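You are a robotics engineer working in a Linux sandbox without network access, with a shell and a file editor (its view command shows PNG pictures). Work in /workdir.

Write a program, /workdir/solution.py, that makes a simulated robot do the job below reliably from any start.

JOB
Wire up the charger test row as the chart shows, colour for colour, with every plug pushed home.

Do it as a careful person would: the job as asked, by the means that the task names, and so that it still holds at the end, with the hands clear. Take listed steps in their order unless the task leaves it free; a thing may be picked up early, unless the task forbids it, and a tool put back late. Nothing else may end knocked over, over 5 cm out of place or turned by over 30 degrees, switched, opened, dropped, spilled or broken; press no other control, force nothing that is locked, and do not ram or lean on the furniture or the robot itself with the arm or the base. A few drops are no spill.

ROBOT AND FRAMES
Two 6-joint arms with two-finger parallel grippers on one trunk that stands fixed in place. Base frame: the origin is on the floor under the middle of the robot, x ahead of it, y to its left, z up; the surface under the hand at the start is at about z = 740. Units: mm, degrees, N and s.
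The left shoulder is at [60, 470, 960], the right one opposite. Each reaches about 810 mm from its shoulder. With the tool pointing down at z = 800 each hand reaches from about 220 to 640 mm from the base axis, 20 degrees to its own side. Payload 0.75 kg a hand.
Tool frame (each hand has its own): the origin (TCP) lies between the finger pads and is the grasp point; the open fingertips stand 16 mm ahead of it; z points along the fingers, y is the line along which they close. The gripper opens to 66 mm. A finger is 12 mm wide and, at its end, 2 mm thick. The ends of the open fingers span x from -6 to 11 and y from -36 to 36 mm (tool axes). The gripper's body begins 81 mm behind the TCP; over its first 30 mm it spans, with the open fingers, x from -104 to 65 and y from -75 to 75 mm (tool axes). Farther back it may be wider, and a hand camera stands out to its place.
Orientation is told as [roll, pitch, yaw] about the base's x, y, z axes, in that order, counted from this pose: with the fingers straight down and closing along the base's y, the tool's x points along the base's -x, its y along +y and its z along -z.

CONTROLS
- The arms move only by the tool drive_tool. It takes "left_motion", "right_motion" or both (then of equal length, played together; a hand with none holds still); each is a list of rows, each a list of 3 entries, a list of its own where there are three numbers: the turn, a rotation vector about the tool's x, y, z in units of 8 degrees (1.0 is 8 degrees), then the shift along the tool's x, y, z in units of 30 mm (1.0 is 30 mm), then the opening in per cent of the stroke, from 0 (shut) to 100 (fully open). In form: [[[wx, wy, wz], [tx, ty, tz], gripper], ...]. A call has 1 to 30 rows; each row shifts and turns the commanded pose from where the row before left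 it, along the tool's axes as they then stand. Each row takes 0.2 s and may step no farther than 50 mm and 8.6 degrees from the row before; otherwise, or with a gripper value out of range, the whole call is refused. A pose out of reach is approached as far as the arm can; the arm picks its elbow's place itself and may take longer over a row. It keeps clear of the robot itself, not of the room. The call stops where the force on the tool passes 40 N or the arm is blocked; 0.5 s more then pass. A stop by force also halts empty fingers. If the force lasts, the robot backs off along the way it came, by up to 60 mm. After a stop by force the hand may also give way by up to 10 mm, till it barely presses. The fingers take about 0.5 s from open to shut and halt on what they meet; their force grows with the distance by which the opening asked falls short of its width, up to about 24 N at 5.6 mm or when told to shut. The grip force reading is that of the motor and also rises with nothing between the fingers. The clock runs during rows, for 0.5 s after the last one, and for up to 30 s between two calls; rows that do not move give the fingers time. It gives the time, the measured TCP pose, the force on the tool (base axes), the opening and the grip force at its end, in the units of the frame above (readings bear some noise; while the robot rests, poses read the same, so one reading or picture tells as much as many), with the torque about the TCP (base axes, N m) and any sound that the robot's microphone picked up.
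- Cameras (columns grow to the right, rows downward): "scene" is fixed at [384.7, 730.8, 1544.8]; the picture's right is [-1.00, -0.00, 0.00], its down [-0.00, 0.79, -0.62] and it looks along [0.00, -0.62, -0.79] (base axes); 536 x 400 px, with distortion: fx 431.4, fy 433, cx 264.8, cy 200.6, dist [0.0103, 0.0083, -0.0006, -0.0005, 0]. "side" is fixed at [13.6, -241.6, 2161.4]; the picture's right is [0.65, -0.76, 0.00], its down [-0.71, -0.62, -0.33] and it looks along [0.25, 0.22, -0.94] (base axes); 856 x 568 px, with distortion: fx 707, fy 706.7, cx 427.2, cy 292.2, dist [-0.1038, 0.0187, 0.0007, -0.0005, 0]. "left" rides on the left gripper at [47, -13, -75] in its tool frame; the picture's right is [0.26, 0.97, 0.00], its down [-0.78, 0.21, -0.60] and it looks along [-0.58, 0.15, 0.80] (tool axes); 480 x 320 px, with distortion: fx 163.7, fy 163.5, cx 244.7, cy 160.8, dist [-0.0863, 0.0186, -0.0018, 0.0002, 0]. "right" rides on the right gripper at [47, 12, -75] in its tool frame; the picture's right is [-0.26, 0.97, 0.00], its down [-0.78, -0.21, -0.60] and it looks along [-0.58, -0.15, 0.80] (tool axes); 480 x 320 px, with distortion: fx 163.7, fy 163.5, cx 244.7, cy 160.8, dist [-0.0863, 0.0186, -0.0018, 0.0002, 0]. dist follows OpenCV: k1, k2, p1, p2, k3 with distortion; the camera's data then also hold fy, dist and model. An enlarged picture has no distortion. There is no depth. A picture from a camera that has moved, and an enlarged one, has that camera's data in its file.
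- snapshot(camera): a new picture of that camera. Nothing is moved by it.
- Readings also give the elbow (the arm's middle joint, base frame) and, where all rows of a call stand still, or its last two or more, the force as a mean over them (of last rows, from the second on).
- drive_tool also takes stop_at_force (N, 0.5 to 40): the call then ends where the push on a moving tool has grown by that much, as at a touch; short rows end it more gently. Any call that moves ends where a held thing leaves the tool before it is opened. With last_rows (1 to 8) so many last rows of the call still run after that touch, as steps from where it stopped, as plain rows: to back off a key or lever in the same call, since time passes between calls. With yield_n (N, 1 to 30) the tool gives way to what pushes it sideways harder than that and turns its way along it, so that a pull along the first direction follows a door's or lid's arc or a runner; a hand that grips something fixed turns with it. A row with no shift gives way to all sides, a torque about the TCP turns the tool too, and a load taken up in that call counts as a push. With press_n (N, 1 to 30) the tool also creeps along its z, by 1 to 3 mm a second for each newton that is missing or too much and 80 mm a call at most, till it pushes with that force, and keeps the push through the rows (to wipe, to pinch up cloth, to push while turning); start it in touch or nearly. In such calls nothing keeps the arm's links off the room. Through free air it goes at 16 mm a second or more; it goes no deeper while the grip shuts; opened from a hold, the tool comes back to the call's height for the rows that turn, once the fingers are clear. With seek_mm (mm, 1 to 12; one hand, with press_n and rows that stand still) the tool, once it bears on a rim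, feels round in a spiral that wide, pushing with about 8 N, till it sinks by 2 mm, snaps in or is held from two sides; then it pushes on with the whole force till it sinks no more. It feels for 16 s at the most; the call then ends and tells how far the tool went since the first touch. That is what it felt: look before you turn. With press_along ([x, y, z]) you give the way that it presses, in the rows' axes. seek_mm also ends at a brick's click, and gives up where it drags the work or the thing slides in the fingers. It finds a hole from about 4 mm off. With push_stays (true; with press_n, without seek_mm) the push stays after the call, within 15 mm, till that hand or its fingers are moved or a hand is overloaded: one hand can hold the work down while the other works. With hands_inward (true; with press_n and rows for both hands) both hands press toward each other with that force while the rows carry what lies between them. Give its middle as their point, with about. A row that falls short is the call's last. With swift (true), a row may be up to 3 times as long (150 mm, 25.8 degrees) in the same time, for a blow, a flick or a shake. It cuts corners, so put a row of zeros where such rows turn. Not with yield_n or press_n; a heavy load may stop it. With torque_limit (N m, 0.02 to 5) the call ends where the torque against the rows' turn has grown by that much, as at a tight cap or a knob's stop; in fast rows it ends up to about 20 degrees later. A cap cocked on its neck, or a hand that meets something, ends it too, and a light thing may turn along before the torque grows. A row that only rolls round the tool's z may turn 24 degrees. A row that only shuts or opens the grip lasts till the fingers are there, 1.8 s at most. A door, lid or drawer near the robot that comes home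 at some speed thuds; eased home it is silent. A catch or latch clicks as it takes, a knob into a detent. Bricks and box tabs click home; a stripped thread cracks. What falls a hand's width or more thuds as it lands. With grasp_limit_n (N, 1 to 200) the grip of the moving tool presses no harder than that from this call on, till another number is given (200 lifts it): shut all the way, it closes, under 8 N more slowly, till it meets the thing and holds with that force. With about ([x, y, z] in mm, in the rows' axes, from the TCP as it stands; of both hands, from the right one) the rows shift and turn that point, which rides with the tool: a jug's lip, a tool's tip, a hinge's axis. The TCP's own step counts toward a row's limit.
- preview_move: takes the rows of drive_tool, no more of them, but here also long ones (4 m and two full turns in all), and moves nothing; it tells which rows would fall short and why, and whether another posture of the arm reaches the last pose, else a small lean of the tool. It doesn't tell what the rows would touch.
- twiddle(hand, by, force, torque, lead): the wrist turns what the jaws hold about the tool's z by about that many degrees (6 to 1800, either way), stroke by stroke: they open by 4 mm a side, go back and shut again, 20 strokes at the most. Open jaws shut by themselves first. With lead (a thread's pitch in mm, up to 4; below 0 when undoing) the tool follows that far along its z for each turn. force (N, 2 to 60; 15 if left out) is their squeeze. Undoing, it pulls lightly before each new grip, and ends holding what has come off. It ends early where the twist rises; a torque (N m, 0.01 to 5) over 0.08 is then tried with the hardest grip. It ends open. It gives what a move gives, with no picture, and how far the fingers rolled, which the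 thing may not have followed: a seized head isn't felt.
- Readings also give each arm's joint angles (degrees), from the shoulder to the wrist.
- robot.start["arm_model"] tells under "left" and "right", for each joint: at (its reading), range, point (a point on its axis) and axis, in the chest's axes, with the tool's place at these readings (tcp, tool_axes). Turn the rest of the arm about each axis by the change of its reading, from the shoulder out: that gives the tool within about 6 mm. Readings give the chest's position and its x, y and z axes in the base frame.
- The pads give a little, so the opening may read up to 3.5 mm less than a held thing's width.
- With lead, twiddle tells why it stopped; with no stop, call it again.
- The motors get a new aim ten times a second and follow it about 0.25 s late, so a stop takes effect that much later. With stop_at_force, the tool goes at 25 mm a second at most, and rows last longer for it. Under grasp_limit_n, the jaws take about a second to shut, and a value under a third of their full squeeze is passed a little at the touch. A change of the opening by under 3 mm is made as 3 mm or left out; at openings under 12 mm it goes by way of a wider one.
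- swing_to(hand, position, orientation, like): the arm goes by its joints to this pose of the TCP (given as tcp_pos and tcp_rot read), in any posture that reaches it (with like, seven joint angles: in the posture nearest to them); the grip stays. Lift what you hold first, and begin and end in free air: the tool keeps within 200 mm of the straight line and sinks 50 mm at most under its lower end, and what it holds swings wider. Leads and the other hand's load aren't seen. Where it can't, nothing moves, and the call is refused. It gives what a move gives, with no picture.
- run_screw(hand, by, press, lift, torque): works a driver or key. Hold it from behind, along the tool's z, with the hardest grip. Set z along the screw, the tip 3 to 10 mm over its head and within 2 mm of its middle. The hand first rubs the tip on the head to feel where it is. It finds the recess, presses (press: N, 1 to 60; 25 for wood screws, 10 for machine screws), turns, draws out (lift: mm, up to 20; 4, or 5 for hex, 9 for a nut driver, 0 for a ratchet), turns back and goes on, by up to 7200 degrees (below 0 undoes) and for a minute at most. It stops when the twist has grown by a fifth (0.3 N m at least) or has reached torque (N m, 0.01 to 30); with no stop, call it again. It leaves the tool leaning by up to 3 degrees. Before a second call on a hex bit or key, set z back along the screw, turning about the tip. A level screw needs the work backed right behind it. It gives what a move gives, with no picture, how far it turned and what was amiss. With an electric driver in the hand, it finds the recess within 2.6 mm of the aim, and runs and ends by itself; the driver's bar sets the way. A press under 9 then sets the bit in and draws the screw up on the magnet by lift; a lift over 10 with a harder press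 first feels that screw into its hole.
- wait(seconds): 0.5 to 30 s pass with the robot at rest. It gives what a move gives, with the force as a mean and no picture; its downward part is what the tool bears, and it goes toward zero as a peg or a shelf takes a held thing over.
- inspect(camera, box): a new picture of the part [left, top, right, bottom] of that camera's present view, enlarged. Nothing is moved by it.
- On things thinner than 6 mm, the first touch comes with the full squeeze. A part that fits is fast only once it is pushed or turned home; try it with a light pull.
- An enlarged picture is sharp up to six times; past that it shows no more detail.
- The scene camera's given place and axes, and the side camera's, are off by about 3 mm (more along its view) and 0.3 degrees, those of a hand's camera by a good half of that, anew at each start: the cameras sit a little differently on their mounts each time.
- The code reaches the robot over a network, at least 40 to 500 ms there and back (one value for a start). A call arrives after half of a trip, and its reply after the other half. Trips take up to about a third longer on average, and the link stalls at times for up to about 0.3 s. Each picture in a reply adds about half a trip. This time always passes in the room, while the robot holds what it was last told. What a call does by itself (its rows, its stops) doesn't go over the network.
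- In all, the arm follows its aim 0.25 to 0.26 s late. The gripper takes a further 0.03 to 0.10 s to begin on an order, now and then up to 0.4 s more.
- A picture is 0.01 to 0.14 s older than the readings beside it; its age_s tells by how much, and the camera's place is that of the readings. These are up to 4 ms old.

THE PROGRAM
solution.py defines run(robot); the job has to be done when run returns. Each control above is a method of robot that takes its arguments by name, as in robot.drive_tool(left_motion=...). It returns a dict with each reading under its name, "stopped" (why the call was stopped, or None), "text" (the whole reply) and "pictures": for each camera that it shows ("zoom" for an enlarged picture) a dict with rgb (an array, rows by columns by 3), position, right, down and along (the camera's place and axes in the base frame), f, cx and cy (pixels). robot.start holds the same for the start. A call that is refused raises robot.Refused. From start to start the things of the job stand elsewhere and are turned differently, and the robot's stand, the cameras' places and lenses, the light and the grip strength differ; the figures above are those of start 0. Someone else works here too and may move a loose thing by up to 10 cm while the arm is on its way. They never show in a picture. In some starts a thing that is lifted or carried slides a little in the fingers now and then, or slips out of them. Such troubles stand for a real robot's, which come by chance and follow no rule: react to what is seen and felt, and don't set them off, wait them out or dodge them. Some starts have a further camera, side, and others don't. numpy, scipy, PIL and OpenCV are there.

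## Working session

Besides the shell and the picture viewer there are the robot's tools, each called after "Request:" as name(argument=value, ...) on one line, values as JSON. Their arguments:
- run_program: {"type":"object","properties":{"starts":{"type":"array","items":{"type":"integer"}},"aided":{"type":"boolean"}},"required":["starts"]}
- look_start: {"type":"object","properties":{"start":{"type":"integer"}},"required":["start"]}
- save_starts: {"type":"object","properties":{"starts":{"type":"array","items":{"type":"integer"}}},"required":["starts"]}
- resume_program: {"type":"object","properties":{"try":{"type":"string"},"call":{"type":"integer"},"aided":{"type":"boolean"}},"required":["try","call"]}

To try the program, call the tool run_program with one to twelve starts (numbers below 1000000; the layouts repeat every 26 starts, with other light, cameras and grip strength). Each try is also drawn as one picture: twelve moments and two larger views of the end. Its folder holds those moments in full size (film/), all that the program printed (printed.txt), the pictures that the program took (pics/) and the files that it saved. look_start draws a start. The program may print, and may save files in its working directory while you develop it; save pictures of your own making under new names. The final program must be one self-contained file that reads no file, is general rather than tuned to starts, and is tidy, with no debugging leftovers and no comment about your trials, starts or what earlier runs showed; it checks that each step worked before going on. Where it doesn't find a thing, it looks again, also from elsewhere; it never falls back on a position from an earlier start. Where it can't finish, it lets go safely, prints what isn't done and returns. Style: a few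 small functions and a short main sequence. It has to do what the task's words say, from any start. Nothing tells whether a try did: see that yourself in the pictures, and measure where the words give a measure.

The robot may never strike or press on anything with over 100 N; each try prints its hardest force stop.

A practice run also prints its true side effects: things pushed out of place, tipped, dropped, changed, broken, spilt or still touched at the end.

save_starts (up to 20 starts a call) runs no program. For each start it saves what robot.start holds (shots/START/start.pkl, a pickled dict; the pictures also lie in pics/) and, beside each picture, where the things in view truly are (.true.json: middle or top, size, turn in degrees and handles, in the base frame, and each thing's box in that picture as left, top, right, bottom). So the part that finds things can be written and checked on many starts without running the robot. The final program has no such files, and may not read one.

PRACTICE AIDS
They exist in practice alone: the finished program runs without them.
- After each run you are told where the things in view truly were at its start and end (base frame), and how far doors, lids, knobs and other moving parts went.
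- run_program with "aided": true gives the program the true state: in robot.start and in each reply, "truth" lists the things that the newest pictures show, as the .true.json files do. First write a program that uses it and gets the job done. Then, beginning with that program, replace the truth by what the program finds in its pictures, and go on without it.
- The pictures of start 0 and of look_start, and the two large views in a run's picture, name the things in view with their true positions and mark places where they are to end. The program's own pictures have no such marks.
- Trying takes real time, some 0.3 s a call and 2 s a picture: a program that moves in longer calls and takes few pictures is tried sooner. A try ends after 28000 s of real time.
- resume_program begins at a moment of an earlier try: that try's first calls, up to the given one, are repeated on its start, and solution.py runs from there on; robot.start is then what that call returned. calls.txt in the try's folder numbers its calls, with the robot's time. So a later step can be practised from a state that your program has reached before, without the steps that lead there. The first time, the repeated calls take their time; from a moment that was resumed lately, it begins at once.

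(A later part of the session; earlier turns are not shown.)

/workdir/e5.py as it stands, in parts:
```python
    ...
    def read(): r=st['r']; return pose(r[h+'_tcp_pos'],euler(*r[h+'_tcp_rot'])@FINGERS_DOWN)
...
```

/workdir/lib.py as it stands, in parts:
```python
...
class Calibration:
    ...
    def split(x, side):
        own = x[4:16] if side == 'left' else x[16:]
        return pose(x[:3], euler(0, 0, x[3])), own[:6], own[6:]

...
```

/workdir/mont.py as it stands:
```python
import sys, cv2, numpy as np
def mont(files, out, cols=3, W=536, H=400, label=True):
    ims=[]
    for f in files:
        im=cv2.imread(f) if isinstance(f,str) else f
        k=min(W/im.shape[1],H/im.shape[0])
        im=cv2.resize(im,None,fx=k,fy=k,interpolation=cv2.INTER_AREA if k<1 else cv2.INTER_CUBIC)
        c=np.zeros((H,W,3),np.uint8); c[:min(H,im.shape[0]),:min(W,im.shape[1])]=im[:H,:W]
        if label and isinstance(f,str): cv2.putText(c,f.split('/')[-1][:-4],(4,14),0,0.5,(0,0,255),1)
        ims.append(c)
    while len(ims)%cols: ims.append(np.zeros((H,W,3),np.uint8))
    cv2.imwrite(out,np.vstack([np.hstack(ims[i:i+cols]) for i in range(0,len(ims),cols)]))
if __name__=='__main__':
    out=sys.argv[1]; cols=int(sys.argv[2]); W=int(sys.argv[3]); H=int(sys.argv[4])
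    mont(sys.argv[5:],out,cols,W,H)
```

```bash
cd /workdir && grep -n -E "^\S*\s*(job|JOB|try|TRY|SETBACK|setback|roll|turn)" runs/039_start95/o.txt | head -5; grep -n "orange" runs/039_start95/o.txt | cut -c1-170 | head -70
```

```text
37:JOB red (0.0, 219.5, 33.9) [-129.8  430.2    6. ] [  0.   0. 100.] ('HOIST', 'left', '[-56.7 162.5   6. ] [  0.   0. -70.]') try 0 t 91.8 call 51
86:JOB red (0.0, 346.0, 29.9) False None try 0 t 166.9 call 102
93:JOB red (0.0, 346.0, 29.9) [-167.2  452.2    6. ] [ 0.  0. 90.] None try 0 t 175.4 call 108
164:JOB orange (0.0, -219.5, 33.9) [ -27.8 -430.2    6. ] [  0.   0. -90.] ('HOIST', 'right', '[ -60. -159.    6.] [ 0.  0. 90.]') try 0 t 291.4 call 182
211:JOB orange (0.0, -346.0, 68.0) [ -74.2 -485.2    6. ] [  0.   0. -60.] None try 0 t 387.0 call 238
34:    [d010] map {'red': 2, 'yellow': 3, 'green': 2, 'black': 2, 'blue': 2, 'white': 2, 'orange': 4}
164:JOB orange (0.0, -219.5, 33.9) [ -27.8 -430.2    6. ] [  0.   0. -90.] ('HOIST', 'right', '[ -60. -159.    6.] [ 0.  0. 90.]') try 0 t 291.4 call 182
165:  sight orange [ -27.7 -430.     5.6] [  0.2   3.  -89.1] 53 0.98 merit 30.7 under -1.0
168:  sight orange [ -28.  -430.6    5.5] [ -0.2   0.7 -89.4] 53 0.98 merit 36.5 under -0.6
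178:  held orange [ 0.1 -0.1 17.8] [ 174.4  -21.1 -179.6] 31 0.94 merit 18.8 open 17.2 moved [0.01 1.5  0.03 6.86 0.59 0.7 ]
211:JOB orange (0.0, -346.0, 68.0) [ -74.2 -485.2    6. ] [  0.   0. -60.] None try 0 t 387.0 call 238
212:  sight orange [ -72.5 -485.9    4.8] [ -0.1   2.4 -57.4] 54 1.0 merit 32.2 under -1.6
215:  sight orange [ -72.8 -485.9    5.9] [ -0.6   1.5 -57.3] 52 0.98 merit 35.6 under -0.5
220:  held orange [-2.3  0.1 13.4] [ 179.7  -19.6 -180. ] 22 1.0 merit 13.8 open 16.8 moved [ 1.06 -1.01  1.69  0.69 -0.34 -0.91]
228:  held orange [-2.3  0.1 13.3] [-180.   -19.5 -179.8] 22 1.0 merit 13.0 open 16.8 moved [-0.03 -0.02  0.08  0.36 -0.14 -0.2 ]
252:HOME orange (0.0, -346.0, 68.0)
255:JOB orange (0.0, -219.5, 33.9) [ -98.2 -194.2    6. ] [ 0.  0. 40.] None try 1 t 448.7 call 283
256:  sight orange [ -98.  -193.7    4.5] [ 2.4  1.4 36.7] 55 0.98 merit 32.6 under -2.1
259:  sight orange [ -98.1 -193.7    5.6] [-0.3  2.5 36.2] 54 0.96 merit 35.3 under -0.9
266:JOB orange (0.0, -219.5, 33.9) [ -96.2 -192.2    6. ] [ 0.  0. 40.] None try 2 t 467.1 call 296
267:  sight orange [ -97.3 -191.7    5.6] [-8.   1.5 33.8] 54 0.98 merit 31.7 under -1.7
270:  tug orange [-179.2 -290.2    2.2] [  0.   0. -90.] right 0.4859294124478772 by [ 40.   -69.28   0.  ]
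271:    [d057] map {'red': 0, 'yellow': 3, 'green': 2, 'black': 2, 'blue': 2, 'white': 2, 'orange': 1}
284:JOB orange (0.0, -219.5, 33.9) [-116.2 -227.2    6. ] [ 0.  0. 60.] None try 3 t 499.8 call 317
285:  sight orange [-117.  -227.6    9.7] [-68.4   1.3  53.2] 47 1.0 merit 28.2 under -0.5
288:  sight orange [-116.6 -225.9    9.3] [-67.2   0.5  53.4] 37 0.97 merit 24.4 under -0.8
305:JOB orange (0.0, -219.5, 33.9) [ -94.8 -179.2    6. ] [ 0.  0. 50.] None try 4 t 538.9 call 341
306:  sight orange [ -98.7 -183.     8.1] [-49.4   1.5  49.1] 50 1.0 merit 28.9 under -2.1
309:  sight orange [ -99.6 -183.     9.2] [-49.9  -0.4  49.5] 48 0.94 merit 30.5 under -0.8
316:JOB orange (0.0, -219.5, 33.9) [ -96.2 -182.2    6. ] [ 0.  0. 50.] None try 5 t 559.5 call 354
317:  sight orange [ -96.2 -178.4    7.6] [87.3 -1.4 55.5] 49 0.96 merit 24.4 under -1.9
320:  sight orange [ -96.9 -177.9    8.2] [89.8 -1.6 56.4] 47 1.0 merit 33.5 under -1.1
338:JOB orange (0.0, -219.5, 33.9) [ -94.8 -214.8    6. ] [ 0.  0. 50.] None try 6 t 595.9 call 379
339:  sight orange [ -95.1 -216.7    6.3] [89.6 -3.9 43.3] 49 0.91 merit 25.8 under -3.4
342:  sight orange [ -95.5 -216.6    7.6] [88.8 -0.  43.6] 34 0.97 merit 23.3 under -1.5
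365:JOB orange (0.0, -346.0, 68.0) [ -13. -346.   68.] [0. 0. 0.] ('HOIST', 'right', '[ -75. -501.    6.] [  0.   0. -90.]') try 1 t 637.8 call 409
367:  sight orange [ -13.7 -345.6   68.3] [ 0.6  0.5 -0. ] 52 0.98 merit 31.9 under 62.1
374:  held orange [-2.   0.3 13.7] [-179.5  -20.1  178.9] 22 0.92 merit 12.4 open 16.8 moved [ 0.9  -0.6   0.22 -0.8   0.14  0.81]
386:  held orange [-1.9  0.1 13.7] [-179.2  -20.   179.5] 24 1.0 merit 14.3 open 16.8 moved [-0.05 -0.06  0.02  0.46 -0.08 -0.6 ]
409:  held orange [-1.9  0.1 13.7] [-179.6  -20.1  179.7] 24 1.0 merit 14.7 open 16.8 moved [-0.03  0.    0.02 -0.33  0.07 -0.24]
430:HOME orange (0.0, -346.0, 68.0)
433:CHECK orange (0.0, -346.0, 68.0) 46 0.82 [-0.63  0.01 -0.64] [ 4.1  0.  -0.6]
442:JOB orange (0.0, -219.5, 33.9) [ -69.8 -162.8    6. ] [ 0.  0. 50.] None try 8 t 748.7 call 486
443:  sight orange [ -70.1 -164.8    5.8] [90.1 -3.9 43.7] 50 0.98 merit 25.1 under -3.9
446:  sight orange [ -70.6 -165.7    8.1] [-90.2  -0.6  43.6] 46 1.0 merit 32.0 under -1.1
468:JOB orange (0.0, -219.5, 33.9) [ -95.2 -227.2    6. ] [ 0.  0. 30.] None try 9 t 792.9 call 516
469:  sight orange [ -95.  -227.9    8.2] [88.1 -0.7 32.9] 49 0.96 merit 26.6 under -1.0
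472:  sight orange [ -95.2 -227.3    7.9] [88.6 -0.8 33.4] 35 1.0 merit 23.9 under -1.4
493:JOB orange (0.0, -219.5, 33.9) [-114.8 -188.2    6. ] [ 0.  0. 60.] None try 10 t 833.1 call 545
494:  sight orange [-116.2 -194.5    9.1] [87.  -9.3 53.6] 49 0.96 merit 26.5 under -1.8
497:  sight orange [-116.2 -193.3    9.5] [90.  -5.5 54.4] 48 0.98 merit 31.3 under -0.6
519:JOB orange (0.0, -219.5, 33.9) [ -98.2 -222.8    6. ] [ 0.  0. 40.] None try 11 t 878.2 call 575
520:  sight orange [ -97.8 -224.     7.9] [91.4 -0.1 34.7] 49 0.96 merit 27.7 under -1.2
523:  sight orange [ -97.7 -223.6    7.9] [-91.4   0.3  34.5] 36 1.0 merit 25.1 under -1.2
554:JOB orange (0.0, -219.5, 33.9) [-112.8 -193.2    6. ] [ 0.  0. 50.] None try 12 t 938.7 call 616
555:  sight orange [-115.7 -201.1    9.3] [89.2 -5.9 50. ] 50 0.94 merit 25.7 under -0.9
558:  sight orange [-116.8 -202.9    8.8] [91.  -4.2 52.8] 46 0.9 merit 28.6 under -1.1
773:  rides orange [] []
906:    [d209] map {'red': 0, 'yellow': 0, 'green': 2, 'black': 0, 'blue': 2, 'white': 2, 'orange': 1}
1307:JOB orange (0.0, -219.5, 33.9) [ -95.2 -135.8    6. ] [ 0.  0. 60.] None try 13 t 2249.4 call 1429
1308:  sight orange [ -94.9 -135.     7.4] [90.1  3.7 62.6] 39 0.76 merit 19.9 under -2.3
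1311:  tug orange [-126.8 -225.8    2.2] [ 0.  0. 72.] right 0.4277946094671885 by [-50.  -86.6   0. ]
1312:    [d272] map {'red': 0, 'yellow': 1, 'green': 2, 'black': 0, 'blue': 2, 'white': 0, 'orange': 1}
1325:JOB orange (0.0, -219.5, 33.9) [-135.8 -219.8    6. ] [ 0.  0. 60.] None try 14 t 2280.3 call 1450
1326:  sight orange [-136.  -219.6    7.4] [90.1 -4.9 55.8] 52 1.0 merit 25.2 under -2.6
1329:  sight orange [-137.  -220.1    9.7] [-92.2  -0.3  56.2] 50 0.96 merit 33.5 under 0.5
1489:    [d317] map {'red': 0, 'yellow': 0, 'green': 2, 'black': 0, 'blue': 0, 'white': 0, 'orange': 1}
1752:JOB orange (0.0, -346.0, 68.0) [ -13. -346.   68.] [0. 0. 0.] ('HOIST', 'right', '[ -75. -541.    6.] [  0.   0. -90.]') try 2 t 3029.3 call 1923
1754:  sight orange [ -13.2 -345.8   68.5] [-0.  -0.6  0.3] 47 0.89 merit 31.3 under 62.4
1761:  held orange [-3.  -0.4 14.1] [-179.6  -19.3 -178.7] 32 0.94 merit 18.1 open 16.8 moved [ 1.25  0.78 -0.09  0.62 -0.75 -1.42]
1771:  held orange [-2.7 -0.2 13.6] [-179.5  -20.1 -178.9] 23 0.88 merit 12.7 open 16.8 moved [-0.46  0.15  0.37  0.01  0.83  0.2 ]
1790:HOME orange (0.0, -346.0, 68.0)
1794:CHECK orange (0.0, -346.0, 68.0) 49 0.86 [ 0.2  -0.11 -0.7 ] [ 0.3  0.6 -0.4]
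1868:JOB orange (0.0, -219.5, 33.9) [-160.8 -216.2    6. ] [ 0.  0. 60.] None try 16 t 3190.6 call 2029
1869:  sight orange [-161.1 -217.8    5.9] [-6.1  2.8 52.5] 46 0.92 merit 25.8 under -1.3
```

```bash
cd /workdir && F='grep -v -E "^    (l|g) |lowered|^    \[d|look "'; sed -n '255,365p;442,575p' runs/039_start95/o.txt | grep -v -E "^    (l|g) |lowered|look |^    \[f" | cut -c1-150
```

```text
JOB orange (0.0, -219.5, 33.9) [ -98.2 -194.2    6. ] [ 0.  0. 40.] None try 1 t 448.7 call 283
  sight orange [ -98.  -193.7    4.5] [ 2.4  1.4 36.7] 55 0.98 merit 32.6 under -2.1
    [d054]
  plan stage right 0.33 (5, 0) lies 2.4 clutter 7 2
  sight orange [ -98.1 -193.7    5.6] [-0.3  2.5 36.2] 54 0.96 merit 35.3 under -0.9
    [d055]
  SETBACK outer something is under the fingers
JOB orange (0.0, -219.5, 33.9) [ -96.2 -192.2    6. ] [ 0.  0. 40.] None try 2 t 467.1 call 296
  sight orange [ -97.3 -191.7    5.6] [-8.   1.5 33.8] 54 0.98 merit 31.7 under -1.7
    [d056]
  plan insert right 1.53 (20, 0) lies -8.0 clutter 6 2
  tug orange [-179.2 -290.2    2.2] [  0.   0. -90.] right 0.4859294124478772 by [ 40.   -69.28   0.  ]
    [d057] map {'red': 0, 'yellow': 3, 'green': 2, 'black': 2, 'blue': 2, 'white': 2, 'orange': 1}
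  opening 1.8
    [d058]
    [d059]
    [d060]
JOB orange (0.0, -219.5, 33.9) [-116.2 -227.2    6. ] [ 0.  0. 60.] None try 3 t 499.8 call 317
  sight orange [-117.  -227.6    9.7] [-68.4   1.3  53.2] 47 1.0 merit 28.2 under -0.5
    [d061]
  plan turn right 2.46 (10, -32) lies -68.4 clutter 6 4
  sight orange [-116.6 -225.9    9.3] [-67.2   0.5  53.4] 37 0.97 merit 24.4 under -0.8
    [d062]
  opening 5.0
    [d063]
  lay down [-100.  -240.    12.7] [0. 0. 0.] twist 34.76973508811234
    [d064]
    [d065]
JOB orange (0.0, -219.5, 33.9) [ -94.8 -179.2    6. ] [ 0.  0. 50.] None try 4 t 538.9 call 341
  sight orange [ -98.7 -183.     8.1] [-49.4   1.5  49.1] 50 1.0 merit 28.9 under -2.1
    [d066]
  plan insert right 1.61 (25, -24) lies -49.4 clutter 7 0
  sight orange [ -99.6 -183.     9.2] [-49.9  -0.4  49.5] 48 0.94 merit 30.5 under -0.8
    [d067]
  SETBACK outer something is under the fingers
JOB orange (0.0, -219.5, 33.9) [ -96.2 -182.2    6. ] [ 0.  0. 50.] None try 5 t 559.5 call 354
  sight orange [ -96.2 -178.4    7.6] [87.3 -1.4 55.5] 49 0.96 merit 24.4 under -1.9
    [d068]
  plan turn right 4.22 (10, 24) lies 87.3 clutter 0 0
  sight orange [ -96.9 -177.9    8.2] [89.8 -1.6 56.4] 47 1.0 merit 33.5 under -1.1
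    [d069]
  opening 5.2
    [d070]
  lay down [-100. -240.   20.] [20.4  0.   0. ] twist -65.37348770752965
    [d071]
    [d072]
    [d073]
JOB orange (0.0, -219.5, 33.9) [ -94.8 -214.8    6. ] [ 0.  0. 50.] None try 6 t 595.9 call 379
  sight orange [ -95.1 -216.7    6.3] [89.6 -3.9 43.3] 49 0.91 merit 25.8 under -3.4
    [d074]
  plan turn right 4.01 (10, -32) lies 89.6 clutter 0 0
  sight orange [ -95.5 -216.6    7.6] [88.8 -0.  43.6] 34 0.97 merit 23.3 under -1.5
    [d075]
  opening 5.2
    [d076]
  lay down [-100.  -220.    19.6] [-14.2   0.    0. ] twist 59.171050947928876
    [d077]
    [d078]
   hoist? -346.0 [ -13. -346.] right insert 1.0 1.1 [ -75. -501.    6.] [  0.   0. -90.]
JOB orange (0.0, -346.0, 68.0) [ -13. -346.   68.] [0. 0. 0.] ('HOIST', 'right', '[ -75. -501.    6.] [  0.   0. -90.]') try 1 t 637.8 call 409
JOB orange (0.0, -219.5, 33.9) [ -69.8 -162.8    6. ] [ 0.  0. 50.] None try 8 t 748.7 call 486
  sight orange [ -70.1 -164.8    5.8] [90.1 -3.9 43.7] 50 0.98 merit 25.1 under -3.9
    [d089]
  plan turn right 4.74 (20, 24) lies -89.9 clutter 0 0
  sight orange [ -70.6 -165.7    8.1] [-90.2  -0.6  43.6] 46 1.0 merit 32.0 under -1.1
    [d090]
  opening 6.0
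    [d091]
  lay down [-100.  -240.    21.4] [20.2 -0.   0. ] twist -65.23745576597581
    [d092]
    [d093]
    [d094]
JOB orange (0.0, -219.5, 33.9) [ -95.2 -227.2    6. ] [ 0.  0. 30.] None try 9 t 792.9 call 516
  sight orange [ -95.  -227.9    8.2] [88.1 -0.7 32.9] 49 0.96 merit 26.6 under -1.0
    [d095]
  plan turn right 4.19 (10, -32) lies 88.1 clutter 0 0
  sight orange [ -95.2 -227.3    7.9] [88.6 -0.8 33.4] 35 1.0 merit 23.9 under -1.4
    [d096]
  opening 5.6
    [d097]
  lay down [-100. -220.   19.] [-13.6   0.    0. ] twist 58.61746474899542
    [d098]
    [d099]
JOB orange (0.0, -219.5, 33.9) [-114.8 -188.2    6. ] [ 0.  0. 60.] None try 10 t 833.1 call 545
  sight orange [-116.2 -194.5    9.1] [87.  -9.3 53.6] 49 0.96 merit 26.5 under -1.8
    [d100]
  plan turn right 3.67 (10, 32) lies 87.0 clutter 12 5
  sight orange [-116.2 -193.3    9.5] [90.  -5.5 54.4] 48 0.98 merit 31.3 under -0.6
    [d101]
  opening 5.6
    [d102]
  lay down [-100.  -240.    17.7] [12.4  0.   0. ] twist -57.42114251781411
    [d103]
    [d104]
    [d105]
JOB orange (0.0, -219.5, 33.9) [ -98.2 -222.8    6. ] [ 0.  0. 40.] None try 11 t 878.2 call 575
  sight orange [ -97.8 -224.     7.9] [91.4 -0.1 34.7] 49 0.96 merit 27.7 under -1.2
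    [d106]
  plan turn right 3.99 (10, -32) lies -88.6 clutter 0 0
  sight orange [ -97.7 -223.6    7.9] [-91.4   0.3  34.5] 36 1.0 merit 25.1 under -1.2
    [d107]
  opening 5.4
    [d108]
  lay down [-100.  -220.    19.9] [-13.9   0.    0. ] twist 58.94396960233064
    [d109]
    [d110]
    [d111]
    [d112]
    [d113]
    [d114]
JOB orange (0.0, -219.5, 33.9) [-112.8 -193.2    6. ] [ 0.  0. 50.] None try 12 t 938.7 call 616
  sight orange [-115.7 -201.1    9.3] [89.2 -5.9 50. ] 50 0.94 merit 25.7 under -0.9
    [d115]
  plan turn right 3.86 (10, 32) lies 89.2 clutter 5 5
  sight orange [-116.8 -202.9    8.8] [91.  -4.2 52.8] 46 0.9 merit 28.6 under -1.1
    [d116]
  opening 6.4
    [d117]
  lay down [-100. -140.   11.] [38.8  0.  90. ] twist -58.80397918215044
```

```bash
cd /workdir && sed -n '1868,$p' runs/039_start95/o.txt | grep -v -E "^    (l|g) |lowered|look |^    \[f|CHECK" | cut -c1-140 | head -120
```

```text
JOB orange (0.0, -219.5, 33.9) [-160.8 -216.2    6. ] [ 0.  0. 60.] None try 16 t 3190.6 call 2029
  sight orange [-161.1 -217.8    5.9] [-6.1  2.8 52.5] 46 0.92 merit 25.8 under -1.3
    [d385]
  plan stage right 0.45 (5, 0) lies -6.1 clutter 0 0
  sight orange [-160.8 -216.4    6.2] [-6.1  1.2 52.8] 48 0.86 merit 30.5 under -0.8
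    [d386]
  held orange [-1.3 -0.2 12.2] [-179.9   -5.1 -179.7] 28 0.8 merit 14.7 open 16.8 moved [ 0.81 -0.24  0.03  6.08  0.05  0.26]
    [d387]
  lay down [-100.  -320.     7.5] [ -0.   0. -30.] twist -0.116066191675813
    [d388]
    [d389]
    [d390]
JOB orange (0.0, -219.5, 33.9) [ -93.2 -296.2    6. ] [ 0.  0. 10.] None try 17 t 3233.5 call 2056
  sight orange [ -96.1 -295.1   12.2] [ 88.4 -17.   12.8] 53 0.96 merit 29.3 under 0.2
    [d391]
  plan turn right 3.97 (10, -32) lies 88.4 clutter 1 0
  sight orange [ -96.6 -294.8   12.5] [ 88.5 -17.6  12.4] 38 0.93 merit 21.4 under 0.5
    [d392]
  opening 0.0
    [d393]
  SETBACK outer the fingers have not got the neck
    [d394]
JOB orange (0.0, -219.5, 33.9) [ -90.2 -296.2    6. ] [ 0.  0. 20.] None try 18 t 3257.9 call 2074
  sight orange [ -94.1 -296.5   11.5] [90.2 -9.5 15.7] 54 0.87 merit 30.9 under 0.8
    [d395]
  plan turn right 3.86 (10, -32) lies -89.8 clutter 1 0
  sight orange [ -93.2 -296.1   12.4] [-91.5 -17.8  15.2] 40 0.93 merit 22.7 under 0.2
    [d396]
  opening 0.0
    [d397]
  SETBACK outer the fingers have not got the neck
    [d398]
JOB orange (0.0, -219.5, 33.9) [ -86.2 -302.2    6. ] [ 0.  0. 10.] None try 19 t 3281.8 call 2092
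  sight orange [ -88.5 -301.7   13.1] [ 87.4 -12.4  11.4] 55 0.89 merit 28.8 under 1.7
    [d399]
  plan stage right 0.34 (5, 0) lies 87.4 clutter 1 0
  sight orange [ -87.5 -301.5   12.7] [ 87.1 -19.4  11.8] 51 0.82 merit 28.6 under 0.3
    [d400]
  held orange [-1.  -0.1 12.1] [ 89.9   4.1 179.5] 23 0.88 merit 14.1 open 10.8 moved [   1.21    0.03   -0.31 -176.11    0.16    0.49]
    [d401]
  lay down [-180.  -340.    23.4] [ 45.  -0. -30.] twist -89.98703147011312
    [d402]
    [d403]
    [d404]
    [d405]
JOB orange (0.0, -219.5, 33.9) [-172.8 -333.2    6. ] [ 0.  0. 40.] None try 20 t 3319.1 call 2119
  sight orange [-173.4 -335.3    7.4] [90.  -2.3 34.3] 52 0.98 merit 29.4 under -2.1
    [d406]
  plan turn right 4.7 (0, -32) lies -90.0 clutter 0 0
  sight orange [-173.  -335.     8.2] [-91.    0.   34.1] 33 0.94 merit 22.7 under -0.8
    [d407]
  opening 5.0
    [d408]
  lay down [-120. -360.   18.] [-13.3   0.  -30. ] twist 58.25477005728692
    [d409]
    [d410]
    [d411]
    [d412]
JOB orange (0.0, -219.5, 33.9) [-141.8 -306.8    6. ] [ 0.  0. 10.] None try 21 t 3360.7 call 2149
  sight orange [-143.4 -306.6   12.7] [ 87.1 -11.6  14.4] 55 0.89 merit 28.9 under 1.4
    [d413]
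  plan turn right 4.0 (0, 32) lies 87.1 clutter 0 0
  sight orange [-144.3 -307.3   11.6] [ 92.1 -16.2  14.7] 36 0.75 merit 19.6 under -0.3
    [d414]
  SETBACK outer something is under the fingers
JOB orange (0.0, -219.5, 33.9) [-139.8 -306.8    6. ] [ 0.  0. 10.] None try 22 t 3383.9 call 2162
  sight orange [-145.1 -295.7   10.8] [89.6 -9.1 13.3] 54 0.87 merit 31.2 under 0.1
    [d415]
  plan turn right 4.17 (0, 32) lies 89.6 clutter 0 0
  sight orange [-146.4 -296.6   11.5] [ 92.  -15.9  13.4] 37 0.77 merit 21.1 under -0.4
    [d416]
STOP right stopped in row 5 (right hand): the held thing left the tool; the commanded pose is now the measured one [-163.25 -310.35   24.25]
  SETBACK outer stopped in row 5 (right hand): the held thing left the tool; the commanded pose is now the measured one
   hoist? -346.0 [ -13. -346.] right insert 5.9 1.3 [ -75. -541.    6.] [  0.   0. -90.]
JOB orange (0.0, -346.0, 68.0) [ -13. -346.   68.] [0. 0. 0.] ('HOIST', 'right', '[ -75. -541.    6.] [  0.   0. -90.]') try 3 t 3414.5 call
  plan insert right 0.44 (20, 0) lies 0.0 clutter 10 0
  sight orange [ -12.8 -345.6   69.1] [-0.1  1.1  0. ] 51 0.98 merit 31.2 under 62.8
    [d417]
  HEARD pop right 3431.2
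  held orange [-4.1 -0.1 16. ] [179.2 -19.2 179.6] 21 0.95 merit 12.5 open 16.8 moved [ 0.92 -0.35  0.14 -1.   -0.43  0.84]
    [d418]
  hoisted [-135.  -298.8  358.1] [  0.5 -39.9   1.2] [ 7.3  1.6 -0.8]
  hoisted [ -71.6 -523.3  111.9] [  2.  -13.5 -90.4] [2.7 0.8 4.3]
  insert cost 0.029950453460992794 roll 0
  held orange [-4.2 -0.2 16.1] [179.6 -19.6 179.8] 21 1.0 merit 12.7 open 16.8 moved [ 0.14 -0.11 -0.13  0.45  0.32 -0.22]
  socket 14 1.0 [-0.75 -0.69 -1.03]
    [d421]
    p [6. 0. 0.] [ 3.31 -0.   -0.41] [-16.6  -0.8   1.6] 16.8
  entered [ 3.31 -0.   -0.41]
    p [12.  0.  0.] [ 5.46 -0.11 -0.46] [-14.7   0.    1.1] 16.8
    p [16.  0.  0.] [ 6.28 -0.05 -0.5 ] [-22.9   0.1   0.7] 16.8
  HEARD snap right 3472.1
    p [20.  0.  0.] [ 9.77 -0.11 -0.24] [-22.8  -0.6  -3.9] 16.8
HOME orange (0.0, -346.0, 68.0)
    [d422]
    [d423]
    [d424]
FORCED (0.0, -27.0, 68.0)
    [d425]
FORCED (0.0, -27.0, 68.0)
LOST white (0.0, -27.0, 68.0) -0.2
    [d426]
    [d427]
JOB white (0.0, -27.0, 68.0) [-13.2 -26.6  68.7] [ 0.7  0.  -0.2] None try 3 t 3497.0 call 2231
  plan insert right 0.09 (30, 0) lies 0.7 clutter 0 0
    [d428]
  sight white [-12.4 -26.8  67.9] [ 0.9  2.  -0.2] 52 1.0 merit 33.2 under 61.4
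    [d429]
  HEARD pop right 3516.7
  held white [-2.8 -0.  12.2] [-179.8  -18.9  179.5] 21 1.0 merit 9.5 open 16.8 moved [ 1.15 -0.49 -0.01 -0.94 -1.01  0.32]
    [d430]
  lay down [-100.   -20.     9.3] [0. 0. 0.] twist -0.07873442096402528
    [d431]
    [d432]
    [d433]
    [d434]
    [d435]
    [d436]
    [d437]
    [d438]
```

```bash
cd /workdir && R=runs/039_start95; python3 mont.py /tmp/m.png 4 400 280 $R/d056_* $R/d061_* $R/d065_* $R/d066_* $R/d089_* $R/d091_* $R/d092_* $R/d094_* $R/d097_* $R/d098_* $R/d388_* $R/d391_*; sed -n '1868,$p' runs/039_start95/o.txt | grep -A14 "JOB orange (0.0, -219.5.*try 2[4-9]" | grep -v -E "^    (l|g) |lowered|look |^    \[|CHECK" | cut -c1-140
```

```text
JOB orange (0.0, -219.5, 33.9) [ -75.8 -246.8    6. ] [  0.   0. -20.] None try 24 t 3885.6 call 2504
  sight orange [ -73.8 -247.     9.4] [-66.8   0.1 -24.9] 49 1.0 merit 27.4 under -0.6
  plan stage right 0.28 (5, 12) lies -66.8 clutter 0 0
  sight orange [ -73.8 -246.8   10.4] [-66.3   0.  -24.7] 49 1.0 merit 33.1 under 0.4
  held orange [-0.7 -0.3 15.7] [ 88.3  -5.  179.8] 24 0.89 merit 14.9 open 10.8 moved [  0.33   0.83   0.54 -13.14  -0.38  -0.03]
  lay down [-140.  -160.    21.4] [43.3  0.  30. ] twist -88.26249177970803
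--
JOB orange (0.0, -219.5, 33.9) [-138.2 -162.2    6. ] [ 0.  0. 40.] None try 25 t 3919.4 call 2528
  sight orange [-139.1 -164.8    9.1] [-64.8   1.4  36.8] 50 1.0 merit 29.1 under -1.2
  plan turn right 4.71 (10, -32) lies -64.8 clutter 0 0
  sight orange [-140.5 -166.2   10.3] [-68.6  -0.1  37.3] 52 0.98 merit 34.2 under 0.3
  opening 5.6
```

View /tmp/m.png

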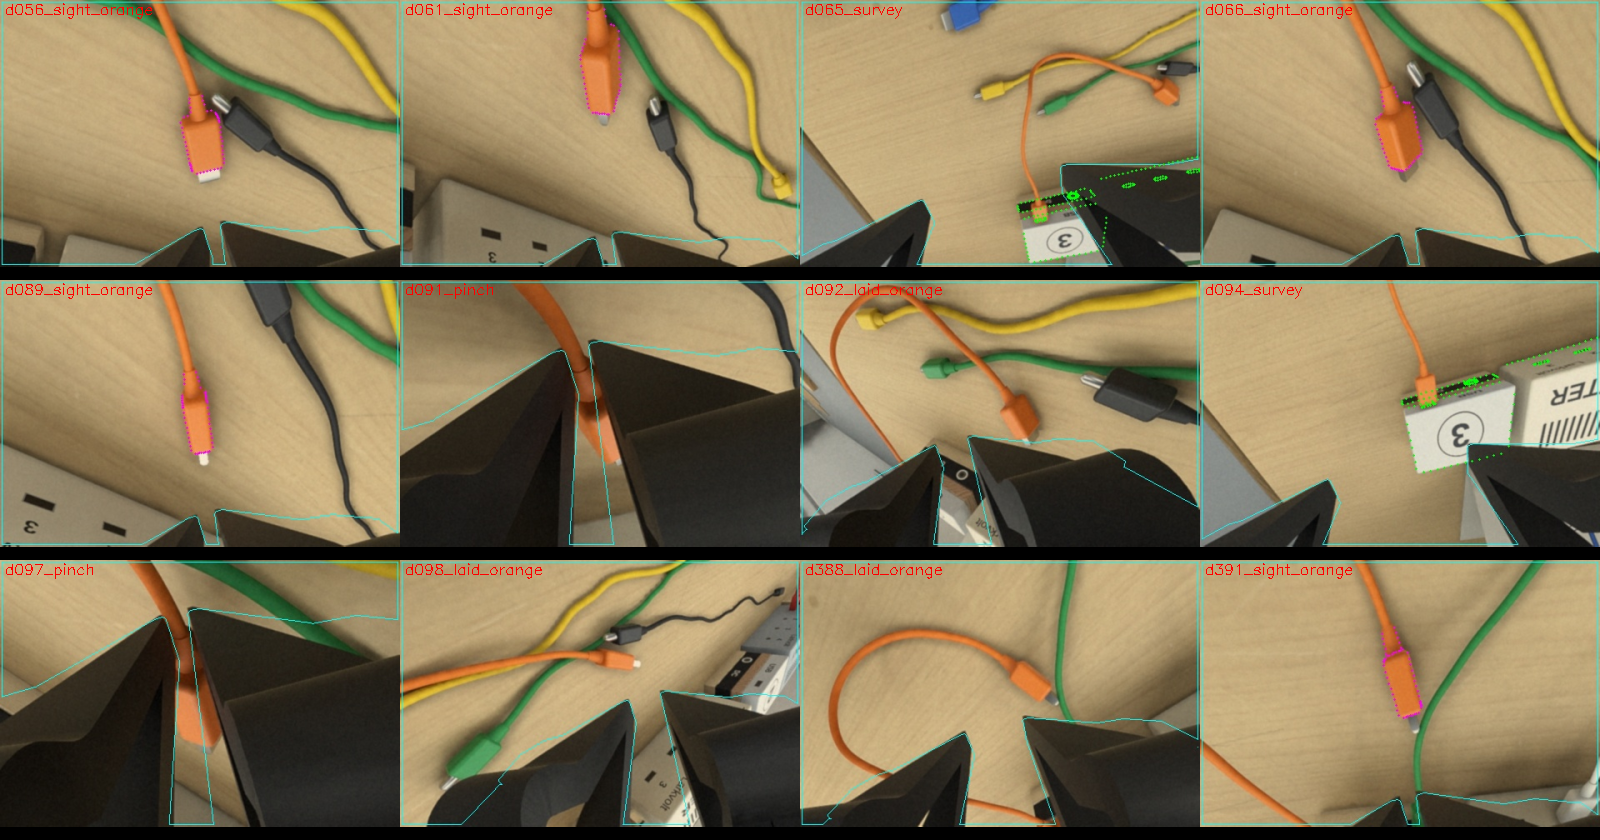

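```bash
cd /workdir && cat > s1.py <<'E'
import glob,re,sys
from collections import Counter,defaultdict
C=Counter(); mx=[]
for d in sorted(sum((glob.glob(p) for p in sys.argv[1:]),[])):
    try: L=open(d+'/o.txt').read().split('\n')
    except: continue
    seq=defaultdict(list); cur=None
    for l in L:
        m=re.match(r'JOB (\w+) \(0.0, ([-\d.]+)',l)
        if m: cur=(m[1],m[2]); h='HOIST' in l
        m=re.match(r'  plan (\w+) .* lies ([-\d.]+)',l)
        if m and cur: seq[cur].append((m[1][0].upper() if h else m[1][0],round(float(m[2]))))
    for k,s in seq.items():
        if k[0] in ('red','orange','white','blue'):
            for a,b in zip(s,s[1:]):
                if a[0]=='s' and abs(a[1])<50: C['stage',abs(b[1])>50]+=1
                if a[0]=='t': C['turn',abs(b[1])>50]+=1
        if len(s)>5: print(d[5:],k,' '.join(f'{a}{b}' for a,b in s))
print(C)
E
python3 s1.py 'runs/03[4-9]*'; grep -n "^USB\|^LONG\|^LEADS\|^CHART" -A1 src/model.py | cut -c1-150; grep -c "  settle" runs/03[79]*/o.txt | awk -F: '{s+=$2} END{print s}'; grep -h -A9 "  settle" runs/03[79]*/o.txt | grep -E "settle|held" | cut -c1-130 | head -40
```

```text
034_start11 ('white', '-179.5') S0 t-89 t-90 t-89 T90 T90 T90 T90 T-83 t77 i0 i0 i3 i13 t84 i20 t53 t58 i1
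034_start11 ('white', '-27.0') i0 I0 t90 t90 T87 T-89 I-1 i0 I0 i0
034_start22 ('white', '-27.0') t-89 s-14 t89 t90 t63 i6 t52 i43
034_start58 ('blue', '-139.5') S1 s60 t-51 t-64 i-44 t-52
034_start80 ('white', '-27.0') s0 s1 s1 s0 s0 s-1 s0 s1 i-1
034_start81 ('white', '-179.5') S0 i0 I0 N-84 N-68 N-66 i0
035_start35 ('white', '-179.5') S0 i0 i2 i-14 s0 s2 s1 s41 i9
035_start35 ('black', '-99.5') S1 N-4 I2 I2 S1 I4
036_start72 ('yellow', '179.5') S1 i-39 i1 s0 i1 i1
037_start82 ('white', '-27.0') I0 S1 s-1 i0 i1 i0
037_start82 ('blue', '-139.5') S-1 t-51 t-51 t-87 t-72 i1 i0
037_start85 ('white', '-27.0') s2 s4 i17 s0 s0 i0
037_start88 ('red', '219.5') S2 i8 i0 i-19 s43 s1 s1 s1 s2 s0 s1 i0
037_start89 ('white', '-179.5') S-2 s2 i-1 i2 s-2 i2 i2 S-1 T-90 T-89 S-1 i-11 i2
037_start89 ('white', '-27.0') i-1 S-9 S-13 T89 T-90 S-88 S0 S-2 I-2 s87 t-90 t86
037_start89 ('orange', '-219.5') I0 I0 S-3 S-2 I-7 I3 S0 S89 T89 T86 T87
037_start89 ('orange', '-346.0') I0 I4 S-4 S-3 S-3 S-3 S-4 I-3 T-88 T-88
037_start89 ('black', '-99.5') S2 S2 S-1 S-2 S2 i-5 i-2 s-1 i2
037_start89 ('green', '139.5') S0 S-2 s3 S-6 S-8 i2
037_start89 ('green', '-292.0') S-1 i0 i0 s-1 s-4 S0 S1 i-1 i-3 i-3 i0 i0 i6 i-2 s-1 s-1 s-3 i-2 i0 i-1 s2 i14
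037_start89 ('blue', '-139.5') S2 i-2 i-1 s-1 s-2 s1 i-2 i-1 s0 i-1 i-5 i-10 i-16 i0 i-2 s0 s-1 s0 i2 i3 s0 i0 i-1
039_start89 ('black', '-99.5') S1 S4 S2 S-36 S1 S3 S3 i0 i-2
039_start89 ('black', '99.5') s-29 s2 S0 i1 I0 S-5 i2
039_start90 ('white', '-27.0') s0 i1 i0 i1 i0 i6 i0 i1 i-2 i2
039_start90 ('blue', '-139.5') S1 s-41 s-32 T51 T57 S-2 i-27
039_start90 ('blue', '292.0') t-86 t-89 s-88 t-73 i0 T-64 S-11 T-86 i0
039_start95 ('orange', '-219.5') S0 s2 i-8 t-68 i-49 t87 t90 t-90 t88 t87 t-89 t89 t-90 t-90 s-6 t88 t-90 s87 t-90 t87 t90 s-67 t-65
039_start95 ('white', '-27.0') S1 I0 i1 i1 t-90 i2 i-6 i-1
Counter({('stage', False): 107, ('turn', True): 30, ('turn', False): 21, ('stage', True): 6})
31:CHART = {
32-    'red': (station_dc(1), case_socket(SUPPLY, 1)),
--
40:USB = ('blue', 'white', 'orange')
41:LONG = ('green', 'blue')
42-
--
72:LEADS = list(CHART)
73-
27
  settle [-186.7 -305.1    6. ] [  0.    0.  -87.7] twist -0.6954422148366604 step [ 4.12 -0.36 -3.4   0.69 -0.93 -0.31]
  settle [-177.4  148.3    6. ] [ 0.   0.  21.5] twist -1.3867900240194047 step [ 0.6  -0.03 -7.31  1.4  -5.44 -0.39]
  settle [-141.5  -21.5    6. ] [0.  0.  1.1] twist 1.6119109146225128 step [ 2.8  -0.02 -4.47 -1.6   0.68  0.88]
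  settle [-228.3  464.4    6. ] [ 0.   0.  89.5] twist 0.9589226458864601 step [ 0.67 -0.12 -2.86 -0.95  1.59  0.34]
  settle [-220.6   54.5    6. ] [  0.    0.  106.8] twist -0.13318632227978355 step [-0.28  0.    0.42  0.13  0.18 -0.  ]
  settle [-117.4  127.2    6. ] [  0.    0.  -58.7] twist -0.8293546037919697 step [-0.79  0.29 -3.15  0.82  1.89 -0.28]
  settle [-120.9  291.7    6. ] [ 0.   0.  78.7] twist -0.27728579047580126 step [ 1.74  0.05 -5.28  0.25  2.29 -1.04]
  held yellow [-3.1  0.2 14.5] [179.2 -30.2 179.8] 15 1.0 merit 8.3 open 10.8 moved [ 0.03  0.07  0.29 -0.39  0.1   0.4 ]
  settle [-111.5  -99.3    6. ] [ 0.   0.  48.5] twist 0.44960350866672627 step [-1.95  0.   -2.29 -0.45  0.53  0.  ]
  held green [ 6.3 -1.8 25.1] [179.3 -36.2 179.8] 1 0.03 merit -10.6 open 10.8 moved [ 0.24 -1.78  1.3  -0.71  9.95  0.38]
  settle [ -95.2 -295.9    6. ] [  0.    0.  -32.4] twist 0.44133777653857464 step [ 0.22  0.   -1.42 -0.44  0.13  0.  ]
  settle [-108.  -138.4    6. ] [  0.    0.  -27.5] twist -0.005805764758491705 step [ 0.63  0.    0.36  0.01  0.47 -0.  ]
  held white [ 3.9  0.  24.2] [ 179.9  -38.7 -180. ] 2 0.06 merit -10.3 open 17.1 moved [-0.06  0.2  -0.39  0.87  8.54  0.2 ]
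  settle [-103.3 -316.7    6. ] [  0.    0.  -28.3] twist -0.2156876977984723 step [ 2.66  0.   -2.71  0.21 -0.33  0.  ]
  settle [-120.7  164.2    6. ] [ 0.   0.  33.4] twist 0.35871161671828133 step [ 0.1   0.4  -5.04 -0.36 -0.05  0.29]
  settle [-92.8  71.3   6. ] [  0.    0.  -89.7] twist 0.9973119951088592 step [-1.12  0.03 -4.18 -1.   -1.15  0.34]
  settle [-167.1  -62.2    6. ] [  0.    0.  -80.3] twist -2.7452821317292404 step [-4.54  0.25 -7.36  2.71 -2.38  0.86]
  settle [-137.8  -26.1    6. ] [ 0.   0.  12.1] twist 0.7558551973455252 step [ 1.54 -0.19 -3.11 -0.75 -0.    0.01]
  settle [-118.3  -12.9    6. ] [  0.    0.  -12.1] twist -0.710859098863466 step [ 1.11  0.64 -3.42  0.7  -1.27  0.27]
  settle [-169.8  -67.7    6. ] [ 0.   0.  38.5] twist -0.34103182138183286 step [-2.36  0.71 -2.8   0.36  2.41  1.1 ]
  settle [-188.9 -407.1    6. ] [  0.    0.  -89.7] twist 0.6442520877860431 step [ 1.38  0.58 -3.44 -0.65 -1.45  0.64]
  held green [-0.6  0.5 19. ] [179.8 -28.  179.6] 21 0.88 merit 12.7 open 10.7 moved [ 0.45 -0.12  0.56 -0.49 -2.01  0.54]
  settle [-194.3  209.     6. ] [ 0.   0.  87.9] twist 1.5750317132316098 step [ 4.06 -0.25 -6.3  -1.56  0.24  0.91]
  settle [-176.5 -224.7    6. ] [ 0.   0.  68.7] twist 2.696252419140677 step [ 1.21  0.49 -4.   -2.7   3.02 -0.49]
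  settle [-250.1  336.1    6. ] [  0.    0.  101.3] twist 0.4844907189502976 step [ 7.21 -0.39 -3.84 -0.49  0.72 -0.72]
  settle [ -94.6 -141.4    6. ] [  0.    0.  113.5] twist 4.380079720795393 step [ 2.47  0.22 -2.97 -4.36 -1.38 -0.22]
  settle [-100.3  -16.4    6. ] [ 0.   0.  21.8] twist 21.189148114513785 step [  6.26  -0.43  -3.6  -21.09  -1.75   0.75]
  settle [-106.9  -36.5    6. ] [ 0.   0.  10.4] twist 11.722046448714977 step [  3.02  -0.31  -3.96 -11.68  -2.25   0.77]
  settle [-253.  -217.2    6. ] [  0.   0. -93.] twist 0.4260636511668281 step [ 2.62  0.43 -3.41 -0.42 -0.07 -0.  ]
  held blue [-1.1  0.4 19.8] [ 179.4  -34.9 -180. ] 23 1.0 merit 14.2 open 16.8 moved [ 0.14 -0.03 -0.27 -0.35 -0.37  0.15]
  settle [-113.1   -8.9    6. ] [  0.    0.  -41.3] twist -0.626990132902975 step [ 2.44  0.16 -3.07  0.63 -2.61 -0.38]
  settle [-138.1   24.     6. ] [  0.    0.  -59.4] twist -0.5355601322873724 step [ 4.47 -0.09 -4.12  0.53 -8.05  0.09]
  held white [-4.2 -0.1 18.6] [ 179.7  -25.1 -179.5] 19 0.86 merit 8.9 open 16.8 moved [ 0.34  0.03 -0.78 -0.24 -0.33 -0.56]
```

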